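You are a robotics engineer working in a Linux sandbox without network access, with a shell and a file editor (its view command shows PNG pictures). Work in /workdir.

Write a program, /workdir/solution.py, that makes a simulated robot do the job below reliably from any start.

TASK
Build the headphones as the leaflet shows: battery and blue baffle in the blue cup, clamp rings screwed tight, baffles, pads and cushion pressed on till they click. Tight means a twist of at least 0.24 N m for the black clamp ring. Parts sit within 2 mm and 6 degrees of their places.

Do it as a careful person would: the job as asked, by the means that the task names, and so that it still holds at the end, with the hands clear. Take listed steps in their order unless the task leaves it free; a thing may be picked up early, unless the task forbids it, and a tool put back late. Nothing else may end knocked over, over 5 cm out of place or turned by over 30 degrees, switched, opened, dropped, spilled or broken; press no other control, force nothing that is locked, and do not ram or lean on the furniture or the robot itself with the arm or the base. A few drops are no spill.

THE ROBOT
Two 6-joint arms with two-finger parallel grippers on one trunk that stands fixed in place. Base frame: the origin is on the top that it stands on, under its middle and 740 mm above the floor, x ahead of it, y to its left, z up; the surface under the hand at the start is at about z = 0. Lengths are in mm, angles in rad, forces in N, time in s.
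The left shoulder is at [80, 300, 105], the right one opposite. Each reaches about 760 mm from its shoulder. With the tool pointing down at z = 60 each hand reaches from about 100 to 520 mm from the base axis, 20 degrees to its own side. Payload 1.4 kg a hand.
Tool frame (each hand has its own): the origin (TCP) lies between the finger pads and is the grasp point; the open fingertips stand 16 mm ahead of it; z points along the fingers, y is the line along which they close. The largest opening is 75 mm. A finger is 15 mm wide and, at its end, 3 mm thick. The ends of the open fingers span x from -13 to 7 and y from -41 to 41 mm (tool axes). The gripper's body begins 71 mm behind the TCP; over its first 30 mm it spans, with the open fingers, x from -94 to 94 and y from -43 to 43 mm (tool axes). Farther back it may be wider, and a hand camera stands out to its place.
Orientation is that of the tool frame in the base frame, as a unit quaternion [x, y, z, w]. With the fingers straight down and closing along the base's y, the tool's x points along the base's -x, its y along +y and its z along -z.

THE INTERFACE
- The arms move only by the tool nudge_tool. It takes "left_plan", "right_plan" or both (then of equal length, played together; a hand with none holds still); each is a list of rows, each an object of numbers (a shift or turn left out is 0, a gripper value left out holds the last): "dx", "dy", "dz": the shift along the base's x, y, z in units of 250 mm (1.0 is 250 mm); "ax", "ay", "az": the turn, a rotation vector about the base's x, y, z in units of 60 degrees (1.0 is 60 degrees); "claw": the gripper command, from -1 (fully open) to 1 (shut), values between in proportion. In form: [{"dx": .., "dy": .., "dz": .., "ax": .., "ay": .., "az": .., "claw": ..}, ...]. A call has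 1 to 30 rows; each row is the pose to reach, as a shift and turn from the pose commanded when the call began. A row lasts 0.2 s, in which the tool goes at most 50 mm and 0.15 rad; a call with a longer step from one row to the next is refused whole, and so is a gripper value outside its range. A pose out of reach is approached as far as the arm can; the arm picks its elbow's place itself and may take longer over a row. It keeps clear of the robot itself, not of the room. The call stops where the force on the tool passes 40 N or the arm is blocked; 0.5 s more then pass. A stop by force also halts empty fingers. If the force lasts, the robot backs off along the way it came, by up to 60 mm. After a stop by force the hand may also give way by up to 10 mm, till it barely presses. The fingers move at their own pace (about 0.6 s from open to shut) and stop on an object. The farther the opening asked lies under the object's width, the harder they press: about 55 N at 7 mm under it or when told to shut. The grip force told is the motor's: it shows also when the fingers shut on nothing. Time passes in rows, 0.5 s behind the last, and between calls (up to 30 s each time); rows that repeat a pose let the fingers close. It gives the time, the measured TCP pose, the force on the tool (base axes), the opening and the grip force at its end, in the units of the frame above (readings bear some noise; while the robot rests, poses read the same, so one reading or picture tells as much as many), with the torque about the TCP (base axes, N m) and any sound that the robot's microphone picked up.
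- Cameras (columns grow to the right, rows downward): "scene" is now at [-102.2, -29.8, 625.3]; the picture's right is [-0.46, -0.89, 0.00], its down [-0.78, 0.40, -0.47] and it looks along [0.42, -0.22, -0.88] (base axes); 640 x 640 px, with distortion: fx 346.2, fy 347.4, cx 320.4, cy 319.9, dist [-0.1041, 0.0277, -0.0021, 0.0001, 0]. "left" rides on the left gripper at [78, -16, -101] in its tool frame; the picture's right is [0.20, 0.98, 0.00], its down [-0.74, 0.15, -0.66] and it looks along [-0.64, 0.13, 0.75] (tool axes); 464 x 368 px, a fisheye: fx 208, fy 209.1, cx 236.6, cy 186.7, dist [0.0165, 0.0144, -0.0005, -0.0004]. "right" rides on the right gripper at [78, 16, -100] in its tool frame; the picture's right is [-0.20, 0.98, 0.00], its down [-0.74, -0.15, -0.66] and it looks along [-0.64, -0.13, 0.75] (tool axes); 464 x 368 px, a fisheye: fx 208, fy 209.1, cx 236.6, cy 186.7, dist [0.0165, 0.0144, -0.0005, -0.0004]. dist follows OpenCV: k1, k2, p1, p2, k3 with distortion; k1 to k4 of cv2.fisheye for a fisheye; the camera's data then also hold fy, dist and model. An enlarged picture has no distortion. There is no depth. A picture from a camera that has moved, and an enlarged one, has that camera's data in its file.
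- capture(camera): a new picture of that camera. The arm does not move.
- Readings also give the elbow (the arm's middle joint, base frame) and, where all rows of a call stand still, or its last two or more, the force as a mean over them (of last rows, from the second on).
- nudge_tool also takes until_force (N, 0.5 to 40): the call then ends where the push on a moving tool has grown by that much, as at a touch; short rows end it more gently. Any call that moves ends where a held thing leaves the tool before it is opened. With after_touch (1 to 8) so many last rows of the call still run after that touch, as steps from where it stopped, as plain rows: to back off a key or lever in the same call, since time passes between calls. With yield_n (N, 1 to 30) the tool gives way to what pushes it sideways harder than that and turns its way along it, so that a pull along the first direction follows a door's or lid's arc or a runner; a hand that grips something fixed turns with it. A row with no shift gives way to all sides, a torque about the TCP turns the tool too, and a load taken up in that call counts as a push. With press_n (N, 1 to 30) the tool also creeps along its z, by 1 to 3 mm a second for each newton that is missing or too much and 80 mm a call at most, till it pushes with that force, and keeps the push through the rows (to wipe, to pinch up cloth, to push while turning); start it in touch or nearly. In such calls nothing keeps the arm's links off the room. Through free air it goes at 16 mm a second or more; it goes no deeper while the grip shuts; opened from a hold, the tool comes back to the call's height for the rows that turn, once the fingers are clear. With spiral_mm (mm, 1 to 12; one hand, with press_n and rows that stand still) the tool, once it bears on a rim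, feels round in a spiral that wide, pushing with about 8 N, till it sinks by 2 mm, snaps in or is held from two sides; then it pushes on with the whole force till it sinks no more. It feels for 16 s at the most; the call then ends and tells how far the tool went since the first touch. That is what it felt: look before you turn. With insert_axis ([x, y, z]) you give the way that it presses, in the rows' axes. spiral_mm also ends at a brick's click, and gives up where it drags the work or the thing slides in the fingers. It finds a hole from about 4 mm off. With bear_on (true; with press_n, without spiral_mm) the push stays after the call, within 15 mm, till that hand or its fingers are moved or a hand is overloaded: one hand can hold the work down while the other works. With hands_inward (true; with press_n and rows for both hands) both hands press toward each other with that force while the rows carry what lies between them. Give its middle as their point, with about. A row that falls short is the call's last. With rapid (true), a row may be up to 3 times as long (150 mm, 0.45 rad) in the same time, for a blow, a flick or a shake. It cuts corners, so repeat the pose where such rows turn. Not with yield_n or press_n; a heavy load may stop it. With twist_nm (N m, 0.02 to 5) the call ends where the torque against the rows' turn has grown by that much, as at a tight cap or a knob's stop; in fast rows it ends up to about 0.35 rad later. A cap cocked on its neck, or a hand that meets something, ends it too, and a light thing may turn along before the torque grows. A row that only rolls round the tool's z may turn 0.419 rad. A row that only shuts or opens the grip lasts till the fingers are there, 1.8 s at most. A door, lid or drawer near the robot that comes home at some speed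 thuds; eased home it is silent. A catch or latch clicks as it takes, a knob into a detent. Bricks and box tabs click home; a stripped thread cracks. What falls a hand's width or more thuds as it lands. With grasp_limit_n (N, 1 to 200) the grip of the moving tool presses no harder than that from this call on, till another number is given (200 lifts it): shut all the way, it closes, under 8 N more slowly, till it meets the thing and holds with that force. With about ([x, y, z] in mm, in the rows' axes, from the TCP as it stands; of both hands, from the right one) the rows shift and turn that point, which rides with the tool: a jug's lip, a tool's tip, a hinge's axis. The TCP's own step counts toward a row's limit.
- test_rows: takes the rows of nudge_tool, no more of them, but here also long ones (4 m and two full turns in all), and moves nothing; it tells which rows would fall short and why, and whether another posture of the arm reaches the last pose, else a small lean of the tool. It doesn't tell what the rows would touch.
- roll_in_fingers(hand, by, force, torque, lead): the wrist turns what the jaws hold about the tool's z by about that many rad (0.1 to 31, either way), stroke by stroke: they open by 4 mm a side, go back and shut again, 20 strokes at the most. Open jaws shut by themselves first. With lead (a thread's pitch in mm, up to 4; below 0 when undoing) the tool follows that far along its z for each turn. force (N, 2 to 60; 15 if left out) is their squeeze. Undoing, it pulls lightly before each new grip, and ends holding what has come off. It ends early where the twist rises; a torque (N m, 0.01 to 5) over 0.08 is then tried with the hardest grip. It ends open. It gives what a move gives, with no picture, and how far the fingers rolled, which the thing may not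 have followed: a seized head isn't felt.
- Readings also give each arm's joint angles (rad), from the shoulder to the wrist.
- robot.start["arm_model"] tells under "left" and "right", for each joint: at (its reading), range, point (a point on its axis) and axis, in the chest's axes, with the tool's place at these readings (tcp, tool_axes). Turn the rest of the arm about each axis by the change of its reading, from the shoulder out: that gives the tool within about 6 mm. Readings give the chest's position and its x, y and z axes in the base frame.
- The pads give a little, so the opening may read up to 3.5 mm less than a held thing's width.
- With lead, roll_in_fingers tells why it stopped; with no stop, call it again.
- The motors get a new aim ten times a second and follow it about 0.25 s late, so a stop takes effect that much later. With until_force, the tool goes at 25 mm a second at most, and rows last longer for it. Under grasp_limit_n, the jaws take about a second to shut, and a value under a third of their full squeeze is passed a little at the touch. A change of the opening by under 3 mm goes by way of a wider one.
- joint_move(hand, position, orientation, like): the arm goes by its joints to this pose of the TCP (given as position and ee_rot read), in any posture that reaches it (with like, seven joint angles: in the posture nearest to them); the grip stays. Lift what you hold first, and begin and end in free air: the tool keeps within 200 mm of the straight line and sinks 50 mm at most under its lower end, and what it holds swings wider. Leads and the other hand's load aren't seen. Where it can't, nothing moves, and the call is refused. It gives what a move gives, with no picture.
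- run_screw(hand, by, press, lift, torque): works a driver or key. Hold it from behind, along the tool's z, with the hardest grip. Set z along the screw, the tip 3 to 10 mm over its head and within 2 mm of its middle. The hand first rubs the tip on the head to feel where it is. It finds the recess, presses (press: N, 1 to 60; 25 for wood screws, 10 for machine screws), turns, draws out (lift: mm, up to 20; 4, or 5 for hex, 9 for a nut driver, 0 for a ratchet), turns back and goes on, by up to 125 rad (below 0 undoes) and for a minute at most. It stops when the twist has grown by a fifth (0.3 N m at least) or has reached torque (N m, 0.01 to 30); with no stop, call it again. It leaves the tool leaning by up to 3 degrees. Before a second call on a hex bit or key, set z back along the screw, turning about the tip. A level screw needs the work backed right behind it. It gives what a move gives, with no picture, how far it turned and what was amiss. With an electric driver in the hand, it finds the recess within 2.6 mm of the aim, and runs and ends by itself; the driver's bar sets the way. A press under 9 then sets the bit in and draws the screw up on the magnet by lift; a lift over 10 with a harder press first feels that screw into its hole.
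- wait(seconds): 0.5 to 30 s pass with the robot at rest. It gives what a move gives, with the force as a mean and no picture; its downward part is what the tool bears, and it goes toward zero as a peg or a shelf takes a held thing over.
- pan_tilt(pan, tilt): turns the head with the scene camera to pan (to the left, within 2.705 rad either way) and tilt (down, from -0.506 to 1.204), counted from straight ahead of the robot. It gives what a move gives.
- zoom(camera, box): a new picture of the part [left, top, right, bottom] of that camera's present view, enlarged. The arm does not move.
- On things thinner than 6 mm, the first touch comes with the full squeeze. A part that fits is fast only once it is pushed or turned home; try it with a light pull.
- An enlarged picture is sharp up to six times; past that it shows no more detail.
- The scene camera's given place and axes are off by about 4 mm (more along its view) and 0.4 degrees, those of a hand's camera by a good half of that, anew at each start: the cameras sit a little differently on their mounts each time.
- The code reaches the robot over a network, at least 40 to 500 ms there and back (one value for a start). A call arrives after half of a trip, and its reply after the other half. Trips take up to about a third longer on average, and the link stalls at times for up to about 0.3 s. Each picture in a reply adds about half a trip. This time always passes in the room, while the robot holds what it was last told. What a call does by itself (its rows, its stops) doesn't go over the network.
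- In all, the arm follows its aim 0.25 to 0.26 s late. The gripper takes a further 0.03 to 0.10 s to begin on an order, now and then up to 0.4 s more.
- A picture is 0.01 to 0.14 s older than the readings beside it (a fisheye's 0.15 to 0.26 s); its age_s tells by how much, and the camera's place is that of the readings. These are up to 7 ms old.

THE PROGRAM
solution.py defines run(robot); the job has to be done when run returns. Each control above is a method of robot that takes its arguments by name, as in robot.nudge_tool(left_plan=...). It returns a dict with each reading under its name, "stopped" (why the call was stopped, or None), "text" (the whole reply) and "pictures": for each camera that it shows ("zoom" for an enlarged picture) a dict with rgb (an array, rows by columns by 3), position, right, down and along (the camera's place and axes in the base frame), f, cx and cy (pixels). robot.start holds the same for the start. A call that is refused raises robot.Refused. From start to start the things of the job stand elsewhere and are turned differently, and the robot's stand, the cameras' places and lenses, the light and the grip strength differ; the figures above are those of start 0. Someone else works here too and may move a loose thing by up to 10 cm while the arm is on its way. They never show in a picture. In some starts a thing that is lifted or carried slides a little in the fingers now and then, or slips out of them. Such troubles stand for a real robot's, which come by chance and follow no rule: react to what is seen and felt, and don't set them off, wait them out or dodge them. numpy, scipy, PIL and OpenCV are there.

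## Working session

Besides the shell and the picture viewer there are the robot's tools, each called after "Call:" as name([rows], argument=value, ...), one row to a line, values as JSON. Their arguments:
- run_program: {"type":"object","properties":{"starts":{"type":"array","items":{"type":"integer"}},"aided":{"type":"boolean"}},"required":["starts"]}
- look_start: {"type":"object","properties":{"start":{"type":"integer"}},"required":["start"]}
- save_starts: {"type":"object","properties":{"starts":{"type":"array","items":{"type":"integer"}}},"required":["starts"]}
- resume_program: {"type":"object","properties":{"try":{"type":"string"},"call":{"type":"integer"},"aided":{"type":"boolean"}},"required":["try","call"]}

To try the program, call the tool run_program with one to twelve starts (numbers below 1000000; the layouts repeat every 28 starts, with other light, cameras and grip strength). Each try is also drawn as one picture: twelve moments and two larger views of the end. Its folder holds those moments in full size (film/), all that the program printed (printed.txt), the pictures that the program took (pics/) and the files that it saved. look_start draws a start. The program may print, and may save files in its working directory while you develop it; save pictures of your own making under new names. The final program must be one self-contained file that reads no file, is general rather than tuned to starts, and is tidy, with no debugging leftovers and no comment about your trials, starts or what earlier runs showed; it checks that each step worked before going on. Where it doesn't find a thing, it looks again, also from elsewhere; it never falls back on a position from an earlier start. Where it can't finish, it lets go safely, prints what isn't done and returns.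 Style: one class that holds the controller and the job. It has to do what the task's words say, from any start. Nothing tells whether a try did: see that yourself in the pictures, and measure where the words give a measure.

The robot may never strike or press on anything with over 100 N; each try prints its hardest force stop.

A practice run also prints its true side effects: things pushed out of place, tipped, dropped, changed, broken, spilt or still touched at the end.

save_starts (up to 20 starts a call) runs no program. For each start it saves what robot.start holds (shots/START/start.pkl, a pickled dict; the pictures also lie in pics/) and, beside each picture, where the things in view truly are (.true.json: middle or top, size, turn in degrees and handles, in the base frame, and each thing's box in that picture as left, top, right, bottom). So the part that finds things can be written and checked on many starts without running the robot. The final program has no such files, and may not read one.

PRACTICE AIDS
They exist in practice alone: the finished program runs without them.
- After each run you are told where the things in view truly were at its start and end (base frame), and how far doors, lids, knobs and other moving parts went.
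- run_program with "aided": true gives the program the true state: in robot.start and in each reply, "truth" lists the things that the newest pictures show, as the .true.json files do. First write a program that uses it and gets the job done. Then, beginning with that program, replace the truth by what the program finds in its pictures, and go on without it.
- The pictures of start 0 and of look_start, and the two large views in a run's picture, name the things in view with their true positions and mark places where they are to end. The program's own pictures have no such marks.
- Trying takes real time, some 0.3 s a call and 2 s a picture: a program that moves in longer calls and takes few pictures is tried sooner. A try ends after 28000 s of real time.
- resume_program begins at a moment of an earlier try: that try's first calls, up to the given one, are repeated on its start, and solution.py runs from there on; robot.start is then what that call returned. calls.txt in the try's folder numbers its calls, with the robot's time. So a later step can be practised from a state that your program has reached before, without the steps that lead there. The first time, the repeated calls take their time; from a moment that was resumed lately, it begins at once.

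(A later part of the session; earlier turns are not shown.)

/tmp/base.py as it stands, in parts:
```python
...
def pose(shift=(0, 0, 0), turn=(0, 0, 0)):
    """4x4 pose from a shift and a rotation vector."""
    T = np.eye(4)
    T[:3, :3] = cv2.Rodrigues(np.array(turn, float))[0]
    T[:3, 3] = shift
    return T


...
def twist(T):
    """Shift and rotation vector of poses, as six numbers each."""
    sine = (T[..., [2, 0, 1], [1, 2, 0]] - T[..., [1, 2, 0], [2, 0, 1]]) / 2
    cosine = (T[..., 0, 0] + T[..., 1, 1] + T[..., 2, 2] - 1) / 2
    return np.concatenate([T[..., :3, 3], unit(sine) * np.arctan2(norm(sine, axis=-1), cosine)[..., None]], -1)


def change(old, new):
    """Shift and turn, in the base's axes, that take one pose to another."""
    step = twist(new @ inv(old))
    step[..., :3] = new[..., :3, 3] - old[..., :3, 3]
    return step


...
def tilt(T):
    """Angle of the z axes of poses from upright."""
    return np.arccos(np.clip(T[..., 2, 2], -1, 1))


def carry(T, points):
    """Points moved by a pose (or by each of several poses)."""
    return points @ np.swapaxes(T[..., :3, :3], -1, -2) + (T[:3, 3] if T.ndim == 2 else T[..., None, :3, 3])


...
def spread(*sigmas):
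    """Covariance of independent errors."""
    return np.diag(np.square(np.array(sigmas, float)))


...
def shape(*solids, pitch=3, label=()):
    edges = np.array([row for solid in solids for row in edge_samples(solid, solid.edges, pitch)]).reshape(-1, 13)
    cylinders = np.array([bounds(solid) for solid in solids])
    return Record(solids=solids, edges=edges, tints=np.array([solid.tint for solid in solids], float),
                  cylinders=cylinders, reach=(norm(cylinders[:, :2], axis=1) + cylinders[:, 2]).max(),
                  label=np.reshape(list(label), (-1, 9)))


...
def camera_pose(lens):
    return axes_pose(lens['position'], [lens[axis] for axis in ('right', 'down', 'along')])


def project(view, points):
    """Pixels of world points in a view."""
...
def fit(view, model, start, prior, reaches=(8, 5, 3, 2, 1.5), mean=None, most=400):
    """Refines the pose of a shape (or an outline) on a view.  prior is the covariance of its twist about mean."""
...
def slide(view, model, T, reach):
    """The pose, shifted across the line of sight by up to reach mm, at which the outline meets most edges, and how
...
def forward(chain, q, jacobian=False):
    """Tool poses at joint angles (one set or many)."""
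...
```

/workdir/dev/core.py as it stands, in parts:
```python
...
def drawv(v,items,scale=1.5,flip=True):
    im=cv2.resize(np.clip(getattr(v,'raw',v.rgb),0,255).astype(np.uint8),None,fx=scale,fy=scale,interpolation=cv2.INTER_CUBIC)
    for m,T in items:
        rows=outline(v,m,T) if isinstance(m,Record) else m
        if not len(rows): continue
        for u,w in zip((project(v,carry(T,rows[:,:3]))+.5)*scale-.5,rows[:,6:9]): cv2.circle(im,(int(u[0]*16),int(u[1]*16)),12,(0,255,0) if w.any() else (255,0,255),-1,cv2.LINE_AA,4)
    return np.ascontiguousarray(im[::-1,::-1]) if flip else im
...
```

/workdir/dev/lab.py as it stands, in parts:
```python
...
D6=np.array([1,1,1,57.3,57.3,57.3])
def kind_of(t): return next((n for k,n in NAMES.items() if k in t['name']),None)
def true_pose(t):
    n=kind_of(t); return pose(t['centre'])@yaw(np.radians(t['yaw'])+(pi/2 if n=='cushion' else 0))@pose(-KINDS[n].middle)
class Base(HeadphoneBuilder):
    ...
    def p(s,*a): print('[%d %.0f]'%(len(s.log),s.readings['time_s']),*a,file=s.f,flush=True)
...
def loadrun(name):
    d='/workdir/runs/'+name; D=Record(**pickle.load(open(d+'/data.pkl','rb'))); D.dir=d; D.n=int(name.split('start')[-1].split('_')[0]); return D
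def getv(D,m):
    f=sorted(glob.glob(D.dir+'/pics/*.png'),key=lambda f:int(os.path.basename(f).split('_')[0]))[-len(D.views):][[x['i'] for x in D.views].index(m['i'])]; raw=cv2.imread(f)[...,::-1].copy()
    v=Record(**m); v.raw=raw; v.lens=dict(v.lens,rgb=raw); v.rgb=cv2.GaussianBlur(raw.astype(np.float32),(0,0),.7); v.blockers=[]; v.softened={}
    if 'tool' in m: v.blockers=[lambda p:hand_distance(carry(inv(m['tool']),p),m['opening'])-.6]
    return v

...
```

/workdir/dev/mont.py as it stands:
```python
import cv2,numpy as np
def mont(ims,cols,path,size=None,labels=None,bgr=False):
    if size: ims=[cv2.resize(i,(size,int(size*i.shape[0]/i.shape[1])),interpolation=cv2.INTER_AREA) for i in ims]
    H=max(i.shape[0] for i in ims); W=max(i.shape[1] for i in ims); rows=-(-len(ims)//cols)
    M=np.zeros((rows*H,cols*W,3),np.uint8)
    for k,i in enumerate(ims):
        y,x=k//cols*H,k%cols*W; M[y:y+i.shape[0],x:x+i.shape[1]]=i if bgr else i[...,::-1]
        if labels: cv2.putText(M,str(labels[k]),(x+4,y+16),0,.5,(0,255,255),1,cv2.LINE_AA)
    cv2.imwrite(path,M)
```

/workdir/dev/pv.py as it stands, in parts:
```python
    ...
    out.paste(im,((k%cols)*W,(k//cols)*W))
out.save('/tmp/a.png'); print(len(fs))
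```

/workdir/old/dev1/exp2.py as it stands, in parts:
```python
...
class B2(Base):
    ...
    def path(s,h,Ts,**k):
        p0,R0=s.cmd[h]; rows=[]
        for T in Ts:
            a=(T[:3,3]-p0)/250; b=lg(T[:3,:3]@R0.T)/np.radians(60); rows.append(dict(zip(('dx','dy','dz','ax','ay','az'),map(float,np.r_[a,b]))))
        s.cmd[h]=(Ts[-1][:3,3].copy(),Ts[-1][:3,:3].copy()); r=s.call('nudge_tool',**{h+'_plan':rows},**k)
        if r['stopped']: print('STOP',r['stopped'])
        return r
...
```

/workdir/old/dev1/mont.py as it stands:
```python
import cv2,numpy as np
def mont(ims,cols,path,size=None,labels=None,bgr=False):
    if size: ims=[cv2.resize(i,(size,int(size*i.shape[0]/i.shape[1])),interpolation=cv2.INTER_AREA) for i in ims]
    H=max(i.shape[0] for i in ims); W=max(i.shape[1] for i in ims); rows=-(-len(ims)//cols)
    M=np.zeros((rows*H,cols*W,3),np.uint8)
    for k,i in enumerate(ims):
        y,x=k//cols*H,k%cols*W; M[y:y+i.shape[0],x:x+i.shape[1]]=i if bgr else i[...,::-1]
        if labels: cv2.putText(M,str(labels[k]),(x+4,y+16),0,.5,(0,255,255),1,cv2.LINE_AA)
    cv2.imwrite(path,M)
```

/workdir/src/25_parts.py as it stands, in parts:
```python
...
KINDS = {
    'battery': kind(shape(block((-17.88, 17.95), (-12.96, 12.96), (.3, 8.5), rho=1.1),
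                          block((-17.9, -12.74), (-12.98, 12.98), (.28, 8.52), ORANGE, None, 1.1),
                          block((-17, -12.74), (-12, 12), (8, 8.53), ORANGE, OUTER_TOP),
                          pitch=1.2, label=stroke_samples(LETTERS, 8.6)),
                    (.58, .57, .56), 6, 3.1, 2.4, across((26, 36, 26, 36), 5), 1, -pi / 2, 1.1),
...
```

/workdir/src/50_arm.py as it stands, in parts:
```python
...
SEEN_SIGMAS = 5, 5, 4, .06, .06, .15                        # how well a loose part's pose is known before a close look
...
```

```bash
cd /workdir && cat > /tmp/t9.py <<'E'
from lab import *
import core
D=loadrun('049_start214'); K=KINDS['cushion']
ims=[]
for m in D.views:
    if m['fn']=='see' and 685<m['i']<723:
        v=getv(D,m); t=[x for x in m['truth'] if kind_of(x)=='cushion'][0]
        G=m.get('guess'); T0=true_pose(t)
        print(m['i'],'true',t['centre'],t['yaw'],t['tilt'],'guess',None if G is None else (carry(G,K.middle).round(),round(np.degrees(tilt(G)))),'cam',v.pose[:3,3].round(),v.pose[:3,2].round(2))
        if t['tilt']>5: continue
        R=[]
        rng=np.random.default_rng(0)
        for k in range(30):
            S=pose(np.array([6,-13,2])+rng.normal(size=3)*[10,10,6],)@T0
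            S=slide(v,K.model,S,14)[0]
            f=fit(v,K.model,S,spread(*SEEN_SIGMAS),(10,7,5,3,2,1.5),most=150); R.append(f)
        R.sort(key=lambda f:-f.score)
        for f in R[:3]: print('    %.2f'%f.score,carry(f.pose,K.middle).round(1),(change(T0,f.pose)*D6).round(1))
        ims.append(drawv(v,[(K.model,R[0].pose)],1)[...,::-1])
mont(ims,3,'/tmp/a.png',size=480,bgr=True)
E
PYTHONPATH=$PYTHONPATH:dev python3 /tmp/t9.py; grep -n "LEVER =" src/*.py
```

```text
691 true [499.0, -598.0, 28.0] 94.0 0 guess (array([ 507., -610.,   29.]), 65) cam [ 457. -533.  181.] [ 0.17 -0.63 -0.76]
    0.74 [ 505.2 -612.2   30.4] [  5.9 -14.5   2.6  -1.5   1.4  -0.2]
    0.72 [ 505.2 -612.2   30.5] [  5.8 -14.5   2.7  -1.3   1.7  -0.2]
    0.72 [ 505.1 -611.9   31. ] [  5.7 -14.1   3.2  -0.9   1.5  -0.1]
695 true [499.0, -598.0, 28.0] 94.0 0 guess (array([ 505., -611.,   28.]), 0) cam [ 518. -504.  147.] [-0.05 -0.91 -0.42]
    0.67 [ 520.8 -620.9   52.2] [ 22.5 -23.6  23.9  -2.8  -2.6  -0.5]
    0.67 [ 520.8 -620.7   52.4] [ 22.5 -23.4  24.   -2.9  -2.6  -0.5]
    0.66 [ 520.8 -620.9   52.2] [ 22.6 -23.6  23.9  -2.7  -2.8  -0.5]
698 true [499.0, -598.0, 28.0] 94.0 0 guess None cam [ 519. -492.  140.] [-0.07 -0.97 -0.23]
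    0.78 [ 490.3 -599.6    9.6] [ -9.7  -1.1 -17.8   1.3   3.7  -0.5]
    0.77 [ 490.3 -599.5    9.6] [ -9.7  -1.1 -17.8   1.    3.8  -0.6]
    0.76 [ 489.6 -602.9    7.5] [-10.2  -4.4 -20.1   1.8   3.1   0.3]
699 true [499.0, -598.0, 28.0] 94.0 0 guess None cam [ 519. -492.  140.] [-0.07 -0.97 -0.23]
    0.78 [ 504.7 -611.5   26.8] [  5.8 -13.7  -1.2  -0.4  -0.3   0.1]
    0.77 [ 504.7 -611.    27.2] [  5.7 -13.1  -0.8  -0.3  -0.1   0. ]
    0.77 [ 504.8 -610.4   27.5] [  5.7 -12.5  -0.5  -0.4   0.1  -0.1]
704 true [499.0, -598.0, 28.0] 94.0 0 guess (array([ 505., -611.,   28.]), 1) cam [ 506. -499.  153.] [-0.07 -0.9  -0.43]
    0.66 [ 517.4 -620.8   48.4] [ 19.1 -23.5  20.1  -2.6  -2.7  -0.4]
    0.66 [ 517.4 -620.8   48.5] [ 19.1 -23.5  20.1  -2.6  -2.6  -0.4]
    0.65 [ 517.4 -620.9   48.3] [ 19.1 -23.6  20.   -2.6  -2.7  -0.4]
707 true [499.0, -598.0, 28.0] 94.0 0 guess (array([ 514., -619.,   50.]), 11) cam [ 528. -482.  114.] [-0.06 -1.   -0.03]
    0.68 [ 512.6 -612.7   34.9] [ 13.7 -15.    6.9  -1.   -0.2  -0.1]
    0.68 [ 512.7 -612.3   35.1] [ 13.7 -14.5   7.1  -0.9  -0.2  -0.2]
    0.68 [ 512.6 -612.5   35. ] [ 13.7 -14.7   7.   -0.9  -0.2  -0.2]
710 true [499.0, -598.0, 28.0] 94.0 0 guess (array([ 513., -611.,   28.]), 0) cam [ 515. -486.  121.] [-0.08 -0.96 -0.26]
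    0.76 [ 492.  -605.3   13.7] [ -7.8  -7.  -13.9   0.8   2.7  -0.5]
    0.75 [ 492.  -605.2   13.7] [ -7.8  -7.  -13.9   0.8   2.7  -0.4]
    0.75 [ 491.9 -605.4   13.5] [ -7.8  -7.2 -14.1   0.7   2.7  -0.4]
712 true [489.0, -600.0, 29.0] 89.0 37 guess None cam [ 499. -481.   92.] [-0.08 -0.96 -0.27]
713 true [489.0, -600.0, 29.0] 89.0 38 guess None cam [ 499. -481.   92.] [-0.08 -0.96 -0.27]
720 true [487.0, -600.0, 28.0] 89.0 44 guess (array([ 495., -624.,   27.]), 39) cam [ 404. -552.  164.] [ 0.35 -0.61 -0.71]
722 true [487.0, -600.0, 28.0] 89.0 44 guess (array([ 493., -613.,   27.]), 44) cam [ 398. -542.  150.] [ 0.4  -0.59 -0.7 ]
src/40_kin.py:6:LEVER = np.array([1, 1, 1, 150, 150, 150])                  # weighs turns against shifts
```

View /tmp/a.png

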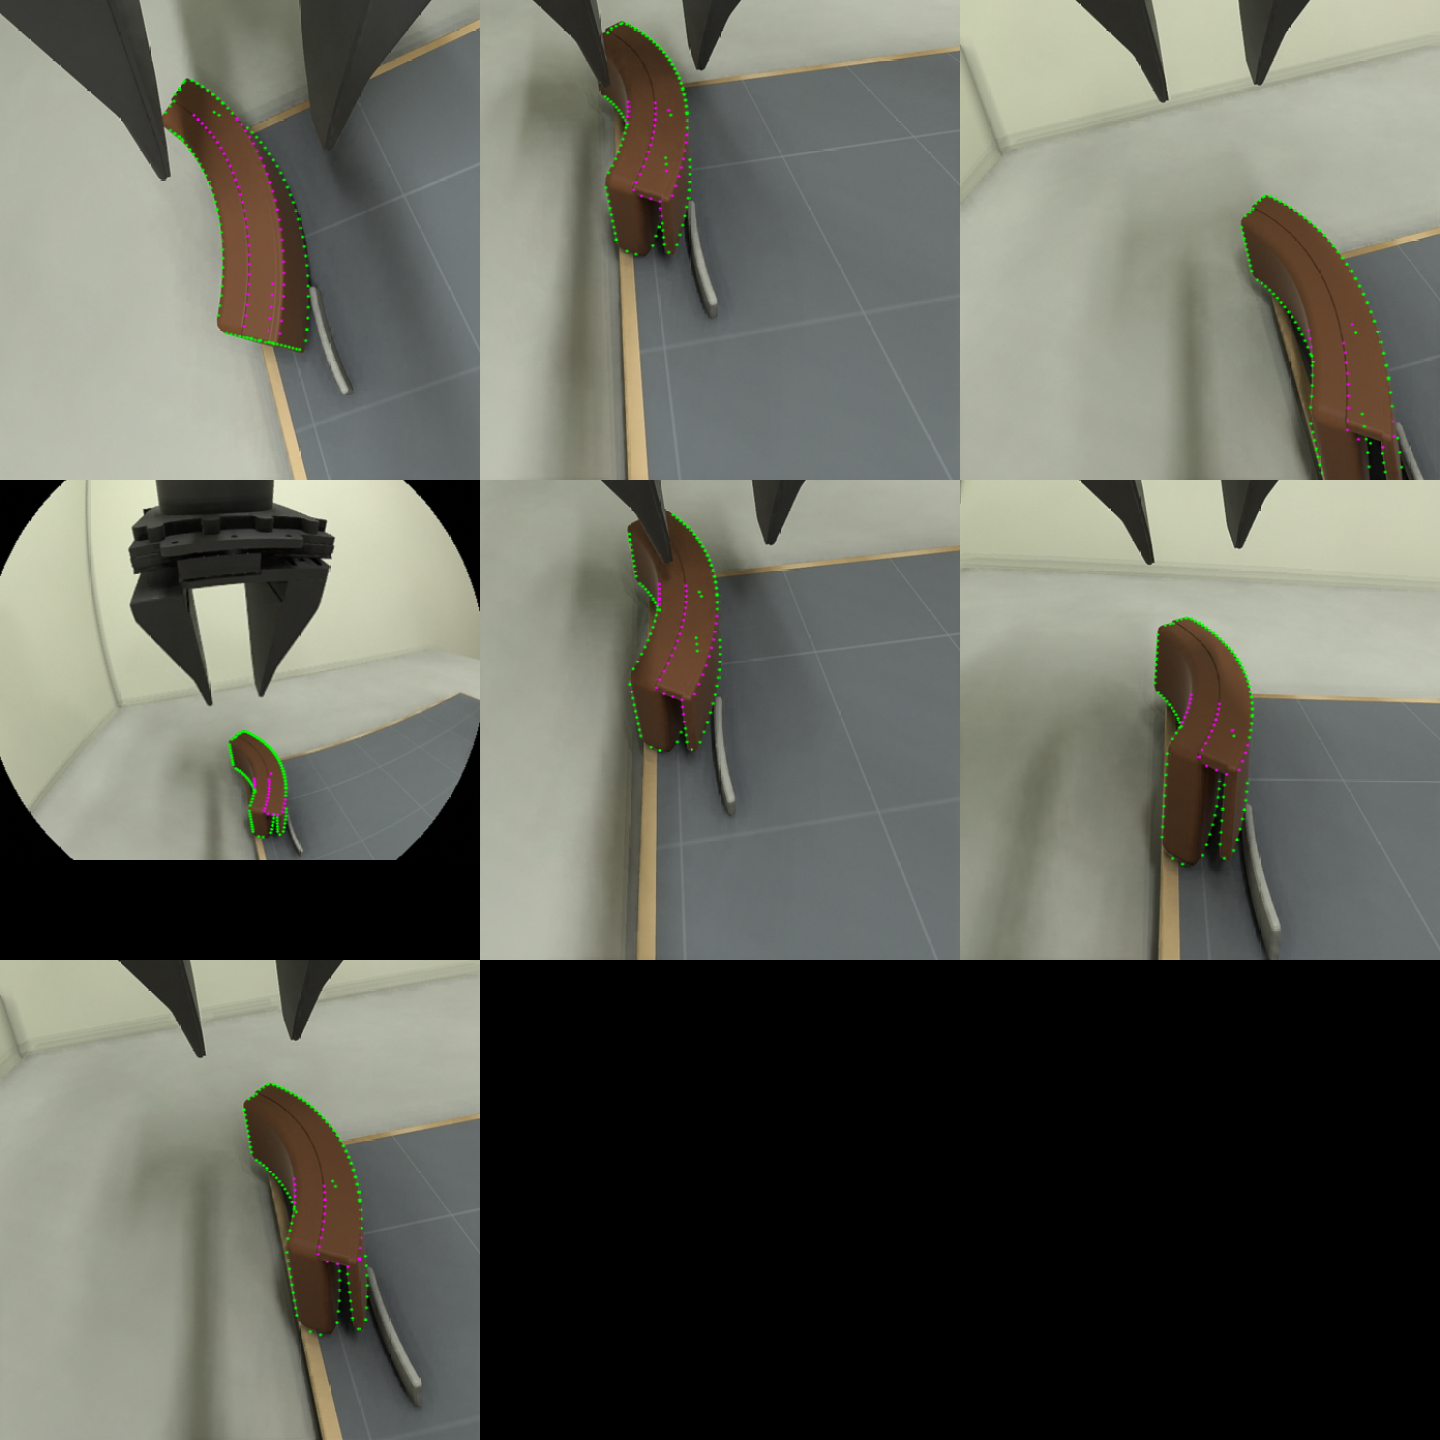

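```bash
cd /workdir && cat > /tmp/t10.py <<'E'
from lab import *
D=loadrun('049_start214')
for m in D.views:
    if 685<m['i']<723:
        L=m['lens']; e=D.log[m['i']-1]; p=D.log[m['i']-2]
        C=camera_pose(L); r=e['r']; T=pose(r['right_position'],Rotation.from_quat(r['right_ee_rot']).as_rotvec())
        print(m['i'],e['c'],e['k'],'f %.0f c %.0f %.0f'%(L['f'],L['cx'],L['cy']),L.get('age_s'),'mount',twist(inv(T)@C).round(2),'moved',(np.array(r['right_position'])-p['r'].get('right_position',r['right_position'])).round(1),p['c'],'t',p['r'].get('time_s'),r['time_s'])
for i in range(692,700):
    e=D.log[i-1]; print(i,e['c'],e['r']['text'][:600].replace('\n',' | '))
E
PYTHONPATH=$PYTHONPATH:dev python3 /tmp/t10.py
```

```text
Traceback (most recent call last):
  File "/tmp/t10.py", line 6, in <module>
    C=camera_pose(L); r=e['r']; T=pose(r['right_position'],Rotation.from_quat(r['right_ee_rot']).as_rotvec())
                                       ~^^^^^^^^^^^^^^^^^^
KeyError: 'right_position'
```

```bash
cd /workdir && cat > /tmp/t10.py <<'E'
from lab import *
D=loadrun('049_start214')
for m in D.views:
    if 685<m['i']<723:
        L=m['lens']; e=D.log[m['i']-1]; p=D.log[m['i']-2]
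        C=camera_pose(L); r=[x['r'] for x in D.log[:m['i']] if 'right_position' in x['r']][-1]; T=pose(r['right_position'],Rotation.from_quat(r['right_ee_rot']).as_rotvec())
        print(m['i'],e['c'],e['k'],'f %.0f c %.0f %.0f'%(L['f'],L['cx'],L['cy']),L.get('age_s'),'mount',twist(inv(T)@C).round(2),p['c'])
for i in range(696,700):
    e=D.log[i-1]; print(i,e['c'],e['r']['text'][:500].replace('\n',' | '))
e=D.log[696]; 
for row in e['k']['right_plan'][-6:]: print({k:round(v*(250 if k[0]=='d' else 60),1) for k,v in row.items()})
E
PYTHONPATH=$PYTHONPATH:dev python3 /tmp/t10.py; sed -n 1,69p src/40_kin.py
```

```text
691 zoom {'camera': 'right', 'box': [158, 55, 319, 216]} f 495 c 226 384 0.178 mount [  78.03   16.38 -100.16   -0.52   -0.63    1.69] nudge_tool
695 zoom {'camera': 'right', 'box': [125, 16, 304, 194]} f 383 c 297 449 0.17 mount [ 78.81  16.05 -99.4   -0.51  -0.63   1.69] nudge_tool
698 zoom {'camera': 'right', 'box': [148, 16, 332, 200]} f 380 c 222 434 0.162 mount [  73.85   18.61 -103.67   -0.53   -0.63    1.7 ] nudge_tool
699 capture {'camera': 'right'} f 208 c 237 187 0.169 mount [  75.79   17.38 -102.45   -0.53   -0.63    1.7 ] zoom
704 zoom {'camera': 'right', 'box': [150, 17, 322, 188]} f 413 c 234 458 0.194 mount [  79.14   15.65 -100.08   -0.51   -0.63    1.69] nudge_tool
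707 zoom {'camera': 'right', 'box': [140, 6, 329, 194]} f 355 c 238 447 0.182 mount [  78.17   16.18 -100.63   -0.52   -0.63    1.69] nudge_tool
710 zoom {'camera': 'right', 'box': [147, 14, 331, 198]} f 378 c 225 438 0.162 mount [  78.19   16.56 -100.37   -0.52   -0.63    1.69] nudge_tool
712 zoom {'camera': 'right', 'box': [136, 42, 342, 248]} f 360 c 225 335 0.178 mount [  78.07   16.21 -100.46   -0.51   -0.63    1.69] nudge_tool
713 capture {'camera': 'right'} f 208 c 237 187 0.189 mount [  78.     16.1  -100.4    -0.51   -0.63    1.69] zoom
720 zoom {'camera': 'right', 'box': [163, 52, 322, 211]} f 498 c 213 398 0.175 mount [  78.05   16.23 -100.67   -0.52   -0.63    1.69] nudge_tool
722 zoom {'camera': 'right', 'box': [163, 54, 331, 222]} f 470 c 200 374 0.173 mount [  78.39   16.2  -100.17   -0.51   -0.63    1.69] nudge_tool
696 test_rows every row is in reach
697 nudge_tool time_s: 1337.7 | left_position: [286.7, 271.3, 125.3] | left_ee_rot: [0.063, 0.998, -0.002, -0.004] | left_force: [-0.2, -0.2, 0.2] | left_torque: [0.0, 0.02, -0.03] | left_grip_width: 74.7 | left_finger_force: 0.0 | left_joint angles: [0.124, 0.009, 0.0, 1.817, 1.325, 1.566, -0.002] | left_elbow: [81.7, 297.2, 368.6] | right_position: [502.4, -608.4, 107.5] | right_ee_rot: [0.643, 0.696, -0.198, 0.252] | right_force: [-2.7, 1.3, -2.6] | right_torque: [0.04, -0.05, 0.14] | right_grip_width: 29.9 | right_finger_force: 0.0 | r
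698 zoom 1.83 times; it has an f, cx and cy of its own
699 capture taken
{'dx': 8.8, 'dy': -3.9, 'dz': 17.4, 'ax': -2.2, 'ay': -3.8, 'az': 0.6}
{'dx': 11.4, 'dy': -5.0, 'dz': 21.0, 'ax': -5.8, 'ay': -3.8, 'az': -0.2}
{'dx': 13.0, 'dy': -5.4, 'dz': 26.0, 'ax': -10.8, 'ay': -3.8, 'az': -0.9}
{'dx': 12.9, 'dy': -4.7, 'dz': 29.5, 'ax': -14.2, 'ay': -4.0, 'az': -1.5}
{'dx': 12.9, 'dy': -4.7, 'dz': 29.5, 'ax': -14.2, 'ay': -4.0, 'az': -1.5}
# ---------------------------------------------------------------- kinematics

JOINTS = [0, 1, 3, 4, 5, 6]                                 # the real ones among the seven angles read
SLACK = np.array([5, 12, 12, 6, 6, 6]) * 1e-3               # how far friction keeps each joint behind its command
STIFFNESS = np.array([90, 90, 90, 10, 10, 10]) * 1e3        # of the joints, in N mm a rad
LEVER = np.array([1, 1, 1, 150, 150, 150])                  # weighs turns against shifts


def make_chain(model, chest):
    points, axes = np.array(model['point'])[JOINTS] + chest, unit(np.array(model['axis'], float)[JOINTS])
    screws = np.zeros((6, 4, 4))
    screws[:, :3, :3] = np.cross(np.eye(3), axes[:, None])
    screws[:, :3, 3] = np.cross(points, axes)
    return Record(points=points, axes=axes, screws=screws, at=np.array(model['at'])[JOINTS], base=points[0, :2],
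                  limits=np.array(model['range'])[JOINTS], tool=axes_pose(model['tcp'] + chest, model['tool_axes']))


def led(q, lead, path):
    """The commands that take the joints from q along a path, each led by as much as friction holds it back; and the
    leads at the end, from -1 to 1."""
    commands = []
    for step, goal in zip(np.diff(path, axis=0, prepend=[q]), path):
        lead = np.clip(lead + step / .0008, -1, 1)
        commands.append(goal + lead * SLACK * .7)
    return np.array(commands), lead


def link_poses(chain, q):
    angles = (np.asarray(q) - chain.at)[..., None, None]
    links = np.eye(4) + np.sin(angles) * chain.screws + (1 - np.cos(angles)) * (chain.screws @ chain.screws)
    for joint in range(1, 6):
        links[..., joint, :, :] = links[..., joint - 1, :, :] @ links[..., joint, :, :]
    return links, dot(links[..., :3, :3], chain.points[:, None]) + links[..., :3, 3]


def forward(chain, q, jacobian=False):
    """Tool poses at joint angles (one set or many)."""
    links, points = link_poses(chain, q)
    T = links[..., 5, :, :] @ chain.tool
    if not jacobian:
        return T
    axes = dot(links[..., :3, :3], chain.axes[:, None])
    return T, np.swapaxes(np.concatenate([np.cross(axes, T[..., None, :3, 3] - points), axes], -1), -1, -2)


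def skeleton(chain, q):
    """Six points along the middle of each of an arm's links, from its base on."""
    points = link_poses(chain, q)[1]
    along = points[..., :-1, None, :] + np.diff(points, axis=-2)[..., None, :] * np.arange(1, 7)[:, None] / 6
    return along.reshape(points.shape[:-2] + (30, 3))


def inverse(chain, T, q=None):
    """Joint angles for tool poses, and how far they stay inside their limits (below 0: out of reach)."""
    rounds = 14 if q is None else 7
    if q is None:
        x, y = np.moveaxis(T[..., :2, 3] - 130 * T[..., :2, 2] - chain.base, -1, 0)
        q = np.zeros(x.shape + (6,)) + [0, .6, 1.2, 1, pi / 2, 0]
        q[..., 0] = np.arctan2(y, x) * np.sign(chain.axes[0, 2])
    for _ in range(rounds):
        here, slope = forward(chain, q, True)
        miss, slope = change(here, T) * LEVER, slope * LEVER[:, None]
        back = np.swapaxes(slope, -1, -2)
        step = np.linalg.solve(back @ slope + 10 * np.eye(6), back @ miss[..., None])[..., 0]
        q = q + step / np.maximum(1, abs(step).max(-1, keepdims=True) / .6)
    room, short = np.minimum(q - chain.limits[:, 0], chain.limits[:, 1] - q).min(-1), norm(miss, axis=-1)
    return q, np.minimum(room, np.where(short < .5, 1, -.03 - short / 80))
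```

```bash
cd /workdir && cat > /tmp/t11.py <<'E'
from lab import *
allv=[]
for d in sorted(glob.glob('/workdir/runs/049_*')):
    D=loadrun(os.path.basename(d)); R=[]
    for m in D.views:
        if m['cam']=='scene': continue
        n=m['cam']; C=camera_pose(m['lens']); j=[k for k,x in enumerate(D.log[:m['i']]) if n+'_position' in x['r']][-1]; r=D.log[j]['r']
        T=pose(r[n+'_position'],Rotation.from_quat(r[n+'_ee_rot']).as_rotvec())
        R.append((m,inv(T)@C,r))
    out=[]
    for n in('left','right'):
        M=[x for x in R if x[0]['cam']==n]; ref=M[0][1]; X=np.array([change(ref,x[1]) for x in M]); X-=np.median(X,0)
        for x,e in zip(M,X):
            allv.append((norm(e[:3]),np.degrees(norm(e[3:]))))
            if norm(e[:3])>.7 or np.degrees(norm(e[3:]))>.35: out.append('%d %s %s %.1fmm %.1fd q%s'%(x[0]['i'],x[0]['fn'],x[0]['tag'],norm(e[:3]),np.degrees(norm(e[3:])),x[0]['q'].round(1)))
    print(D.n,len(R)); print('   '+'\n   '.join(out[:14]),len(out))
print(np.percentile(allv,[50,90,97,99,100],axis=0))
D=loadrun('049_start214')
for i in range(692,713):
    e=D.log[i-1]
    if 'right_position' in e['r']: print(i,e['c'],e['r']['time_s'],e['r']['right_position'],e['r']['right_joint angles'],(change(e['aim'][1],forward(D.chains[1],e['q'][1]))*D6).round(1))
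E
PYTHONPATH=$PYTHONPATH:dev python3 /tmp/t11.py
```

```text
184 174
   97 watch battery 0.8mm 0.0d q[ 0.4 -0.   2.1  1.1  1.6 -1.1]
   98 examine battery 0.8mm 0.0d q[ 0.4 -0.   2.1  1.1  1.6 -1.1]
   175 watch felt 1.2mm 0.0d q[0.2 0.1 2.  1.1 1.5 0.3]
   387 see ring 0.8mm 0.0d q[ 1.1  0.6  1.2  1.3  1.5 -0.2]
   576 watch blue 0.7mm 0.1d q[0.1 0.  2.  1.2 1.6 1. ]
   577 watch blue 0.7mm 0.1d q[0.1 0.  2.  1.2 1.6 1. ]
   332 lift grille 0.7mm 0.1d q[0.6 0.2 1.9 0.9 1.6 0. ]
   365 see ring 0.8mm 0.1d q[-0.   0.3  1.8  1.1  1.3 -0.1] 8
189 175
   15 find_fingers  0.7mm 0.0d q[ 1.   0.5  1.2  1.2  1.5 -0.2]
   16 close_in  0.7mm 0.0d q[ 1.   0.5  1.2  1.2  1.5 -0.2]
   525 watch ring 0.9mm 0.1d q[1.  0.6 1.2 1.3 1.6 1.8]
   526 watch ring 1.0mm 0.1d q[1.  0.6 1.2 1.3 1.6 1.8]
   535 watch ring 1.0mm 0.1d q[1.  0.6 1.2 1.3 1.6 1.8]
   710 watch cushion 0.9mm 0.2d q[ 0.4  0.6  1.1  1.3  1.4 -1.2] 6
190 170
   15 find_fingers  0.7mm 0.1d q[ 0.7  0.2  1.6  1.3  1.6 -0.1]
   16 close_in  0.7mm 0.0d q[ 0.7  0.2  1.6  1.3  1.6 -0.1]
   17 close_in  1.0mm 0.0d q[ 0.7  0.2  1.6  1.3  1.6 -0.1]
   18 close_in  1.0mm 0.0d q[ 0.7  0.2  1.6  1.3  1.6 -0.1]
   27 close_in  0.7mm 0.1d q[ 0.8  0.2  1.7  1.3  1.6 -0.9]
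   76 watch battery 0.8mm 0.2d q[ 0.8  0.2  1.9  1.1  1.6 -0.9]
   77 watch battery 0.7mm 0.1d q[ 0.8  0.2  1.9  1.1  1.6 -0.9]
   79 watch battery 0.8mm 0.1d q[ 0.8  0.2  1.9  1.   1.6 -0.9]
   81 watch battery 0.7mm 0.0d q[ 0.7  0.2  1.9  1.   1.6 -0.9]
   86 watch battery 0.9mm 0.0d q[ 0.7  0.2  1.8  1.2  1.6 -0.9]
   87 examine battery 0.9mm 0.0d q[ 0.7  0.2  1.8  1.2  1.6 -0.9]
   99 lift module 0.7mm 0.1d q[ 0.5 -0.4  2.4  1.   1.5  0.6]
   115 see module 1.1mm 0.2d q[ 0.2 -0.1  2.3  1.   1.6  0.9]
   149 watch felt 0.9mm 0.1d q[ 1.   0.6  1.3  1.3  1.5 -0.7] 24
207 188
   248 watch blue baffle 1.0mm 0.0d q[ 1.3  0.8  1.   1.2  1.9 -1.8]
   40 close_in  0.7mm 0.1d q[0.4 0.1 1.8 1.3 1.5 0.8]
   146 watch felt 1.0mm 0.2d q[-0.   0.1  2.   1.1  1.5  0. ]
   518 watch red 0.7mm 0.1d q[ 0.1 -0.   2.   1.2  1.5 -0.9]
   615 watch blue 0.8mm 0.1d q[ 0.6  0.1  2.   1.1  1.5 -1.1]
   711 see cushion 1.8mm 0.3d q[-0.5  1.   0.7  1.1  1.5 -0.6] 6
208 173
   66 see battery 0.9mm 0.1d q[ 0.7 -0.3  2.3  1.1  1.5 -0.9]
   200 see blue baffle 0.9mm 0.1d q[-0.9  0.4  1.7  1.3  1.3  0.1]
   513 see ring 0.7mm 0.1d q[-0.3  0.7  1.1  1.3  1.5 -0. ]
   600 watch blue 0.8mm 0.1d q[0.5 0.1 2.  1.1 1.5 1.1]
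   611 watch blue 0.7mm 0.1d q[0.5 0.2 1.8 1.2 1.5 0.6]
   693 see cushion 0.8mm 0.1d q[ 1.   0.9  0.7  1.2  1.3 -0.6]
   700 lift cushion 0.7mm 0.2d q[ 1.   0.9  0.6  1.2  1.3 -0.7]
   43 close_in  0.8mm 0.1d q[1.2 0.5 1.2 1.  1.9 0.7]
   104 watch module 0.9mm 0.1d q[0.8 0.5 1.4 1.2 1.5 0.8]
   113 watch module 0.8mm 0.1d q[0.8 0.5 1.4 1.2 1.5 0.8]
   670 see cushion 0.7mm 0.1d q[0.  0.6 1.3 0.9 1.4 1.5] 11
209 153
   62 survey  0.9mm 0.1d q[-1.2 -0.3  2.1  1.3  1.5  0.4]
   81 see battery 0.8mm 0.0d q[ 0.4 -0.2  2.2  1.1  1.6  0.4]
   90 watch battery 1.0mm 0.1d q[0.6 0.2 1.9 1.  1.5 0.6]
   91 watch battery 1.0mm 0.1d q[0.6 0.2 1.9 1.  1.5 0.6]
   127 survey module 0.8mm 0.1d q[-1.2 -0.3  2.1  1.3  1.5  0.4]
   388 watch driver 0.8mm 0.1d q[ 0.7  0.2  1.8  1.1  1.5 -0.1]
   316 lift red baffle 1.6mm 0.2d q[0.1 0.9 0.8 1.  1.6 0.1] 7
210 183
   230 watch felt 0.8mm 0.4d q[ 0.8  0.3  1.8  1.2  1.7 -1. ]
   231 watch felt 0.8mm 0.3d q[ 0.8  0.3  1.8  1.2  1.7 -1. ]
   240 watch felt 0.8mm 0.1d q[ 0.8  0.3  1.8  1.2  1.7 -1. ]
   555 watch blue 0.9mm 0.1d q[0.5 0.2 1.8 1.2 1.6 1.2]
   589 watch blue 0.9mm 0.1d q[0.4 0.2 1.8 1.2 1.6 1.2]
   690 see cushion 1.1mm 0.1d q[ 1.1  0.8  1.   0.8  1.5 -1.3]
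   408 lift grille 0.7mm 0.1d q[0.3 0.1 1.9 1.  1.6 0. ]
   642 see pad 1.0mm 0.0d q[-0.1  0.8  1.   1.3  1.4  1.7] 8
212 193
   95 watch battery 0.8mm 0.1d q[ 0.4  0.   2.1  1.   1.5 -1.1]
   96 watch battery 0.8mm 0.1d q[ 0.4  0.   2.1  1.   1.5 -1.1]
   98 watch battery 0.9mm 0.1d q[ 0.4  0.   2.1  1.   1.5 -1.1]
   181 watch module 1.1mm 0.0d q[ 0.8  0.3  1.9  1.   1.6 -0.7]
   280 lift red baffle 0.7mm 0.0d q[ 1.4  0.6  1.4  1.2  1.5 -0.6]
   297 see driver 1.0mm 0.1d q[ 1.1  0.6  1.2  1.3  1.6 -0.2]
   305 lift driver 0.7mm 0.1d q[ 1.1  0.6  1.3  1.3  1.6 -0.2]
   308 watch driver 0.8mm 0.1d q[ 0.7  0.3  1.7  1.2  1.6 -0. ]
   309 watch driver 0.8mm 0.1d q[ 0.7  0.3  1.7  1.2  1.6 -0. ]
   338 watch driver 0.8mm 0.1d q[0.3 0.1 2.  1.1 1.6 0.1]
   545 lift ring 0.8mm 0.1d q[-0.3  0.8  0.9  1.2  1.6  0.3]
   659 see pad 0.9mm 0.0d q[ 0.8  0.7  1.1  1.3  1.7 -1.7]
   661 see pad 0.8mm 0.1d q[ 0.8  0.7  1.2  1.3  1.7 -1.7]
   669 watch pad 0.9mm 0.1d q[ 1.   0.1  1.9  1.2  1.7 -1.3] 20
213 177
   28 close_in  1.0mm 0.1d q[ 1.1  1.   0.5  1.4  1.2 -0.8]
   29 close_in  1.0mm 0.1d q[ 1.1  1.   0.5  1.4  1.2 -0.8]
   143 see felt 0.8mm 0.1d q[-1.3  0.6  1.3  1.3  1.5 -0.1]
   232 see red baffle 0.8mm 0.2d q[-1.6  0.2  1.9  1.1  1.5 -0.1] 4
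214 228
   18 close_in  0.8mm 0.1d q[ 1.1  0.6  1.1  0.9  1.5 -0.1]
   19 close_in  0.8mm 0.1d q[ 1.1  0.6  1.1  0.9  1.5 -0.1]
   564 watch ring 0.8mm 0.1d q[ 1.3  0.9  0.7  1.4  1.9 -1.8]
   242 watch felt 0.7mm 0.1d q[0.5 0.1 2.  1.  1.6 0.4]
   444 see ring 0.8mm 0.1d q[-0.9  0.8  1.1  1.2  1.4  1.7]
   479 watch red 0.7mm 0.1d q[ 0.2 -0.1  2.2  1.1  1.6 -1.1]
   644 see pad 1.1mm 0.2d q[0.5 0.6 1.2 1.3 1.6 1.2]
   674 lift pad 1.1mm 0.3d q[-0.5  0.5  1.4  1.2  1.6  0.3]
   695 see cushion 1.3mm 0.3d q[-0.6  1.1  0.3  1.4  1.9  0.8]
   698 see cushion 5.8mm 1.2d q[-0.5  0.8  0.8  1.1  2.1  0.9]
   699 see cushion 3.3mm 0.7d q[-0.5  0.8  0.8  1.1  2.1  0.9]
   704 see cushion 1.2mm 0.2d q[-0.6  1.   0.5  1.4  1.9  0.8]
   825 watch cushion 1.1mm 0.2d q[ 0.3  0.6  1.3  1.2  1.6 -1.4]
   826 watch cushion 1.1mm 0.2d q[ 0.3  0.6  1.3  1.2  1.6 -1.4] 17
217 180
   21 close_in  0.7mm 0.1d q[1.3 1.  0.5 1.3 2.  0.8]
   22 close_in  0.7mm 0.1d q[1.3 1.  0.5 1.3 2.  0.8]
   23 close_in  0.7mm 0.1d q[1.3 1.  0.5 1.3 2.  0.8]
   333 lift driver 0.8mm 0.1d q[1.3 0.1 2.  0.9 1.8 0.2]
   396 watch grille 0.7mm 0.1d q[1.  0.6 1.2 1.2 1.6 1.5]
   397 watch grille 0.7mm 0.1d q[1.  0.6 1.2 1.2 1.6 1.5]
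   541 see ring 1.0mm 0.1d q[ 0.3 -0.4  2.3  1.1  1.6  0.6]
   563 watch ring 0.8mm 0.1d q[1.  0.6 1.2 1.3 1.6 1.8]
   248 see blue baffle 0.8mm 0.1d q[0.8 0.7 1.1 1.3 1.5 1.6]
   363 watch driver 0.8mm 0.1d q[0.8 0.4 1.6 1.2 1.6 0. ] 10
245 182
   420 watch grille 0.7mm 0.1d q[ 1.2  0.6  1.3  1.2  1.8 -1.7]
   421 watch grille 0.7mm 0.1d q[ 1.2  0.6  1.3  1.2  1.8 -1.7]
   423 watch grille 1.0mm 0.1d q[ 1.2  0.6  1.3  1.2  1.8 -1.7]
   426 watch grille 1.1mm 0.1d q[ 1.2  0.6  1.4  1.1  1.8 -1.7]
   568 see ring 0.7mm 0.1d q[ 0.1 -0.2  2.4  1.1  1.5  0.6]
   578 watch ring 0.9mm 0.1d q[0.9 0.6 1.3 1.2 1.4 1.7]
   675 see pad 0.7mm 0.0d q[0.4 0.5 1.4 1.2 1.6 0.1]
   682 watch pad 0.8mm 0.1d q[ 1.2  0.5  1.3  1.3  1.6 -1.5]
   683 watch pad 0.8mm 0.1d q[ 1.2  0.5  1.3  1.3  1.6 -1.5]
   100 watch battery 0.8mm 0.2d q[ 0.9  0.3  1.7  1.1  1.6 -0.7]
   101 watch battery 0.8mm 0.2d q[ 0.9  0.3  1.7  1.1  1.6 -0.7]
   123 see module 0.7mm 0.3d q[-0.7  0.1  2.2  1.3  1.6  0. ]
   345 watch red baffle 0.7mm 0.1d q[0.4 0.1 1.9 1.1 1.5 0.1] 13
[[0.34 0.09]
 [0.61 0.14]
 [0.82 0.18]
 [1.03 0.22]
 [5.84 1.21]]
692 nudge_tool 1321.4 [470.6, -605.1, 82.8] [-0.805, 0.787, 0.0, 0.984, 1.028, 1.239, 0.819] [-0.8  1.7 -1.5  0.   0.4  0.3]
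694 nudge_tool 1324.2 [503.8, -611.0, 89.8] [-0.579, 1.087, 0.0, 0.314, 1.386, 1.866, 0.845] [ 32.4  -4.2   5.5 -25.9  21.2  -0.9]
697 nudge_tool 1337.7 [502.4, -608.4, 107.5] [-0.517, 0.822, 0.0, 0.798, 1.077, 2.063, 0.86] [ 11.6  -5.3  20.  -13.2  -2.8  -1.1]
700 nudge_tool 1356.0 [502.9, -608.6, 109.4] [-0.517, 0.817, 0.0, 0.801, 1.072, 2.066, 0.862] [-0.9 -0.8 -7.5  0.7  0.9  0.2]
701 nudge_tool 1363.1 [502.6, -608.8, 109.5] [-0.517, 0.815, 0.0, 0.801, 1.072, 2.066, 0.862] [-1.2 -1.  -7.4  0.7  0.9  0.1]
703 nudge_tool 1365.0 [489.7, -605.8, 94.4] [-0.583, 1.005, 0.0, 0.45, 1.37, 1.876, 0.846] [-14.1   2.  -22.5  13.3   2.7   1.3]
706 nudge_tool 1378.5 [510.2, -602.1, 105.3] [-0.421, 1.044, 0.0, 0.442, 1.302, 2.335, 0.82] [ 21.3   2.5  17.6 -23.7  10.    1.7]
709 nudge_tool 1392.5 [497.2, -601.6, 84.7] [-0.513, 0.831, 0.0, 0.855, 1.066, 2.054, 0.867] [-13.3   0.6 -27.4  13.4  -9.7  -1.5]
711 nudge_tool 1395.2 [481.0, -596.2, 53.8] [-0.518, 0.771, 0.0, 1.077, 0.934, 2.058, 0.86] [-16.2   5.1 -38.1   0.7   3.1   0.4]
```

```bash
cd /workdir && cat > /tmp/t12.py <<'E'
from lab import *
D=loadrun('049_start214'); M={m['i']:m for m in D.views}
ims=[]
for a,b in((698,699),(712,713)):
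    z,w=getv(D,M[a]),getv(D,M[b]); H,W=z.raw.shape[:2]; L=z.lens; print(H,W,{k:x for k,x in L.items() if k!='rgb'})
    u,v=np.meshgrid(np.arange(W),np.arange(H)); P=np.stack([(u-L['cx'])/L['f'],(v-L['cy'])/L.get('fy',L['f']),np.ones_like(u)],-1)*100.
    px=project(w,carry(w.pose,P)).astype(np.float32); im=cv2.remap(w.raw,px[...,0],px[...,1],cv2.INTER_LINEAR)
    ims+=[z.raw[::-1,::-1,::-1],im[::-1,::-1,::-1],(z.raw//2+im//2)[::-1,::-1,::-1]]
mont([np.ascontiguousarray(i) for i in ims],3,'/tmp/a.png',size=400,bgr=True)
for i in (694,697,703,706,709):
    e=D.log[i-1]; print(i,e['r']['text'][560:]); 
    for row in e['k']['right_plan']: print('  ',[round(v*(250 if k[0]=='d' else 60),1) for k,v in row.items()])
E
PYTHONPATH=$PYTHONPATH:dev python3 /tmp/t12.py; sed -n 690,702p runs/049_start214/calls.txt | cut -c1-200
```

```text
464 464 {'position': array([ 507.5, -485.8,  146.1]), 'right': array([ 0.98, -0.07,  0.19]), 'down': array([-0.2 , -0.2 ,  0.96]), 'along': array([-0.03, -0.98, -0.21]), 'f': 380.2, 'cx': 221.7, 'cy': 434.3, 'age_s': 0.162}
464 464 {'position': array([ 486.3, -474.1,   92.7]), 'right': array([ 0.99, -0.07,  0.1 ]), 'down': array([-0.11, -0.25,  0.96]), 'along': array([-0.05, -0.96, -0.26]), 'f': 360.3, 'cx': 225.3, 'cy': 335.4, 'age_s': 0.178}
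694 .845]
right_elbow: [269.7, -439.0, 230.2]
right joints allow a turn about the tool's z of: [1.222, 0.0]
chest position: [0.2, 0.0, 104.8]
chest axes: [[1.0, 0.0, 0.0], [0.0, 1.0, 0.0], [0.0, 0.0, 1.0]]
head pan, tilt: [-0.433, 0.859]
   [-1.8, 1.3, 0.6, 0.1, 0.1, -0.1]
   [4.3, 1.0, -2.9, -1.9, 3.3, 0.1]
   [9.1, -0.2, -1.9, -5.1, 6.9, 0.1]
   [13.7, -0.8, -0.8, -9.1, 11.1, 0.0]
   [17.1, -0.4, 0.4, -13.6, 15.5, 0.0]
   [18.9, 0.8, 1.5, -18.0, 19.3, -0.0]
   [19.4, 2.4, 2.5, -21.7, 22.4, -0.0]
   [19.4, 3.7, 3.1, -24.4, 24.4, -0.1]
   [19.4, 3.7, 3.1, -24.4, 24.4, -0.1]
697  0.86]
right_elbow: [244.4, -403.2, 286.8]
right joints allow a turn about the tool's z of: [1.047, -2.967]
chest position: [0.2, 0.0, 104.8]
chest axes: [[1.0, 0.0, 0.0], [0.0, 1.0, 0.0], [0.0, 0.0, 1.0]]
head pan, tilt: [-0.433, 0.859]
   [8.8, -3.9, 17.4, -2.2, -3.8, 0.6]
   [11.4, -5.0, 21.0, -5.8, -3.8, -0.2]
   [13.0, -5.4, 26.0, -10.8, -3.8, -0.9]
   [12.9, -4.7, 29.5, -14.2, -4.0, -1.5]
   [12.9, -4.7, 29.5, -14.2, -4.0, -1.5]
703 .846]
right_elbow: [261.6, -432.7, 248.6]
right joints allow a turn about the tool's z of: [1.222, 0.0]
chest position: [0.2, 0.0, 104.8]
chest axes: [[1.0, 0.0, 0.0], [0.0, 1.0, 0.0], [0.0, 0.0, 1.0]]
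head pan, tilt: [-0.433, 0.859]
   [-0.8, 0.3, -5.3, 0.4, 0.6, 0.0]
   [-4.0, -1.9, -15.3, 4.8, 2.0, 0.7]
   [-9.6, 0.4, -23.5, 10.3, 3.0, 1.3]
   [-14.9, 3.2, -29.2, 14.2, 3.5, 1.5]
   [-14.9, 3.2, -29.2, 14.2, 3.5, 1.5]
706 2]
right_elbow: [287.6, -399.5, 239.8]
right joints allow a turn about the tool's z of: [1.222, 0.0]
chest position: [0.2, 0.0, 104.8]
chest axes: [[1.0, 0.0, 0.0], [0.0, 1.0, 0.0], [0.0, 0.0, 1.0]]
head pan, tilt: [-0.433, 0.859]
   [-0.2, -2.1, 10.9, -0.6, -0.6, -0.2]
   [3.9, -0.8, 12.3, -4.4, 1.3, 0.5]
   [10.3, -2.3, 14.8, -9.9, 3.4, 0.9]
   [14.0, -0.9, 21.1, -15.8, 6.0, 1.3]
   [18.6, 0.7, 23.1, -21.1, 8.1, 1.6]
   [21.6, 2.4, 24.4, -24.6, 9.4, 1.7]
   [21.6, 2.4, 24.4, -24.6, 9.4, 1.7]
709 0.867]
right_elbow: [247.4, -403.3, 280.7]
right joints allow a turn about the tool's z of: [1.047, -2.967]
chest position: [0.2, 0.0, 104.8]
chest axes: [[1.0, 0.0, 0.0], [0.0, 1.0, 0.0], [0.0, 0.0, 1.0]]
head pan, tilt: [-0.433, 0.859]
   [0.0, 1.3, -4.3, 0.6, 0.6, 0.1]
   [-2.4, -1.7, -8.0, 3.5, -2.0, -0.7]
   [-5.5, -1.9, -12.6, 7.3, -5.4, -1.1]
   [-9.8, -0.7, -17.2, 10.9, -8.7, -1.5]
   [-13.3, 0.9, -20.2, 13.3, -11.0, -1.7]
   [-13.3, 0.9, -20.2, 13.3, -11.0, -1.7]
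690 1307.3 s nudge_tool
691 1307.5 s zoom
692 1321.4 s nudge_tool
693 1321.6 s test_rows
694 1324.2 s nudge_tool
695 1324.4 s zoom
696 1336.0 s test_rows
697 1337.7 s nudge_tool
698 1337.9 s zoom
699 1342.5 s capture
700 1356.0 s nudge_tool
701 1363.1 s nudge_tool
702 1363.3 s test_rows
```

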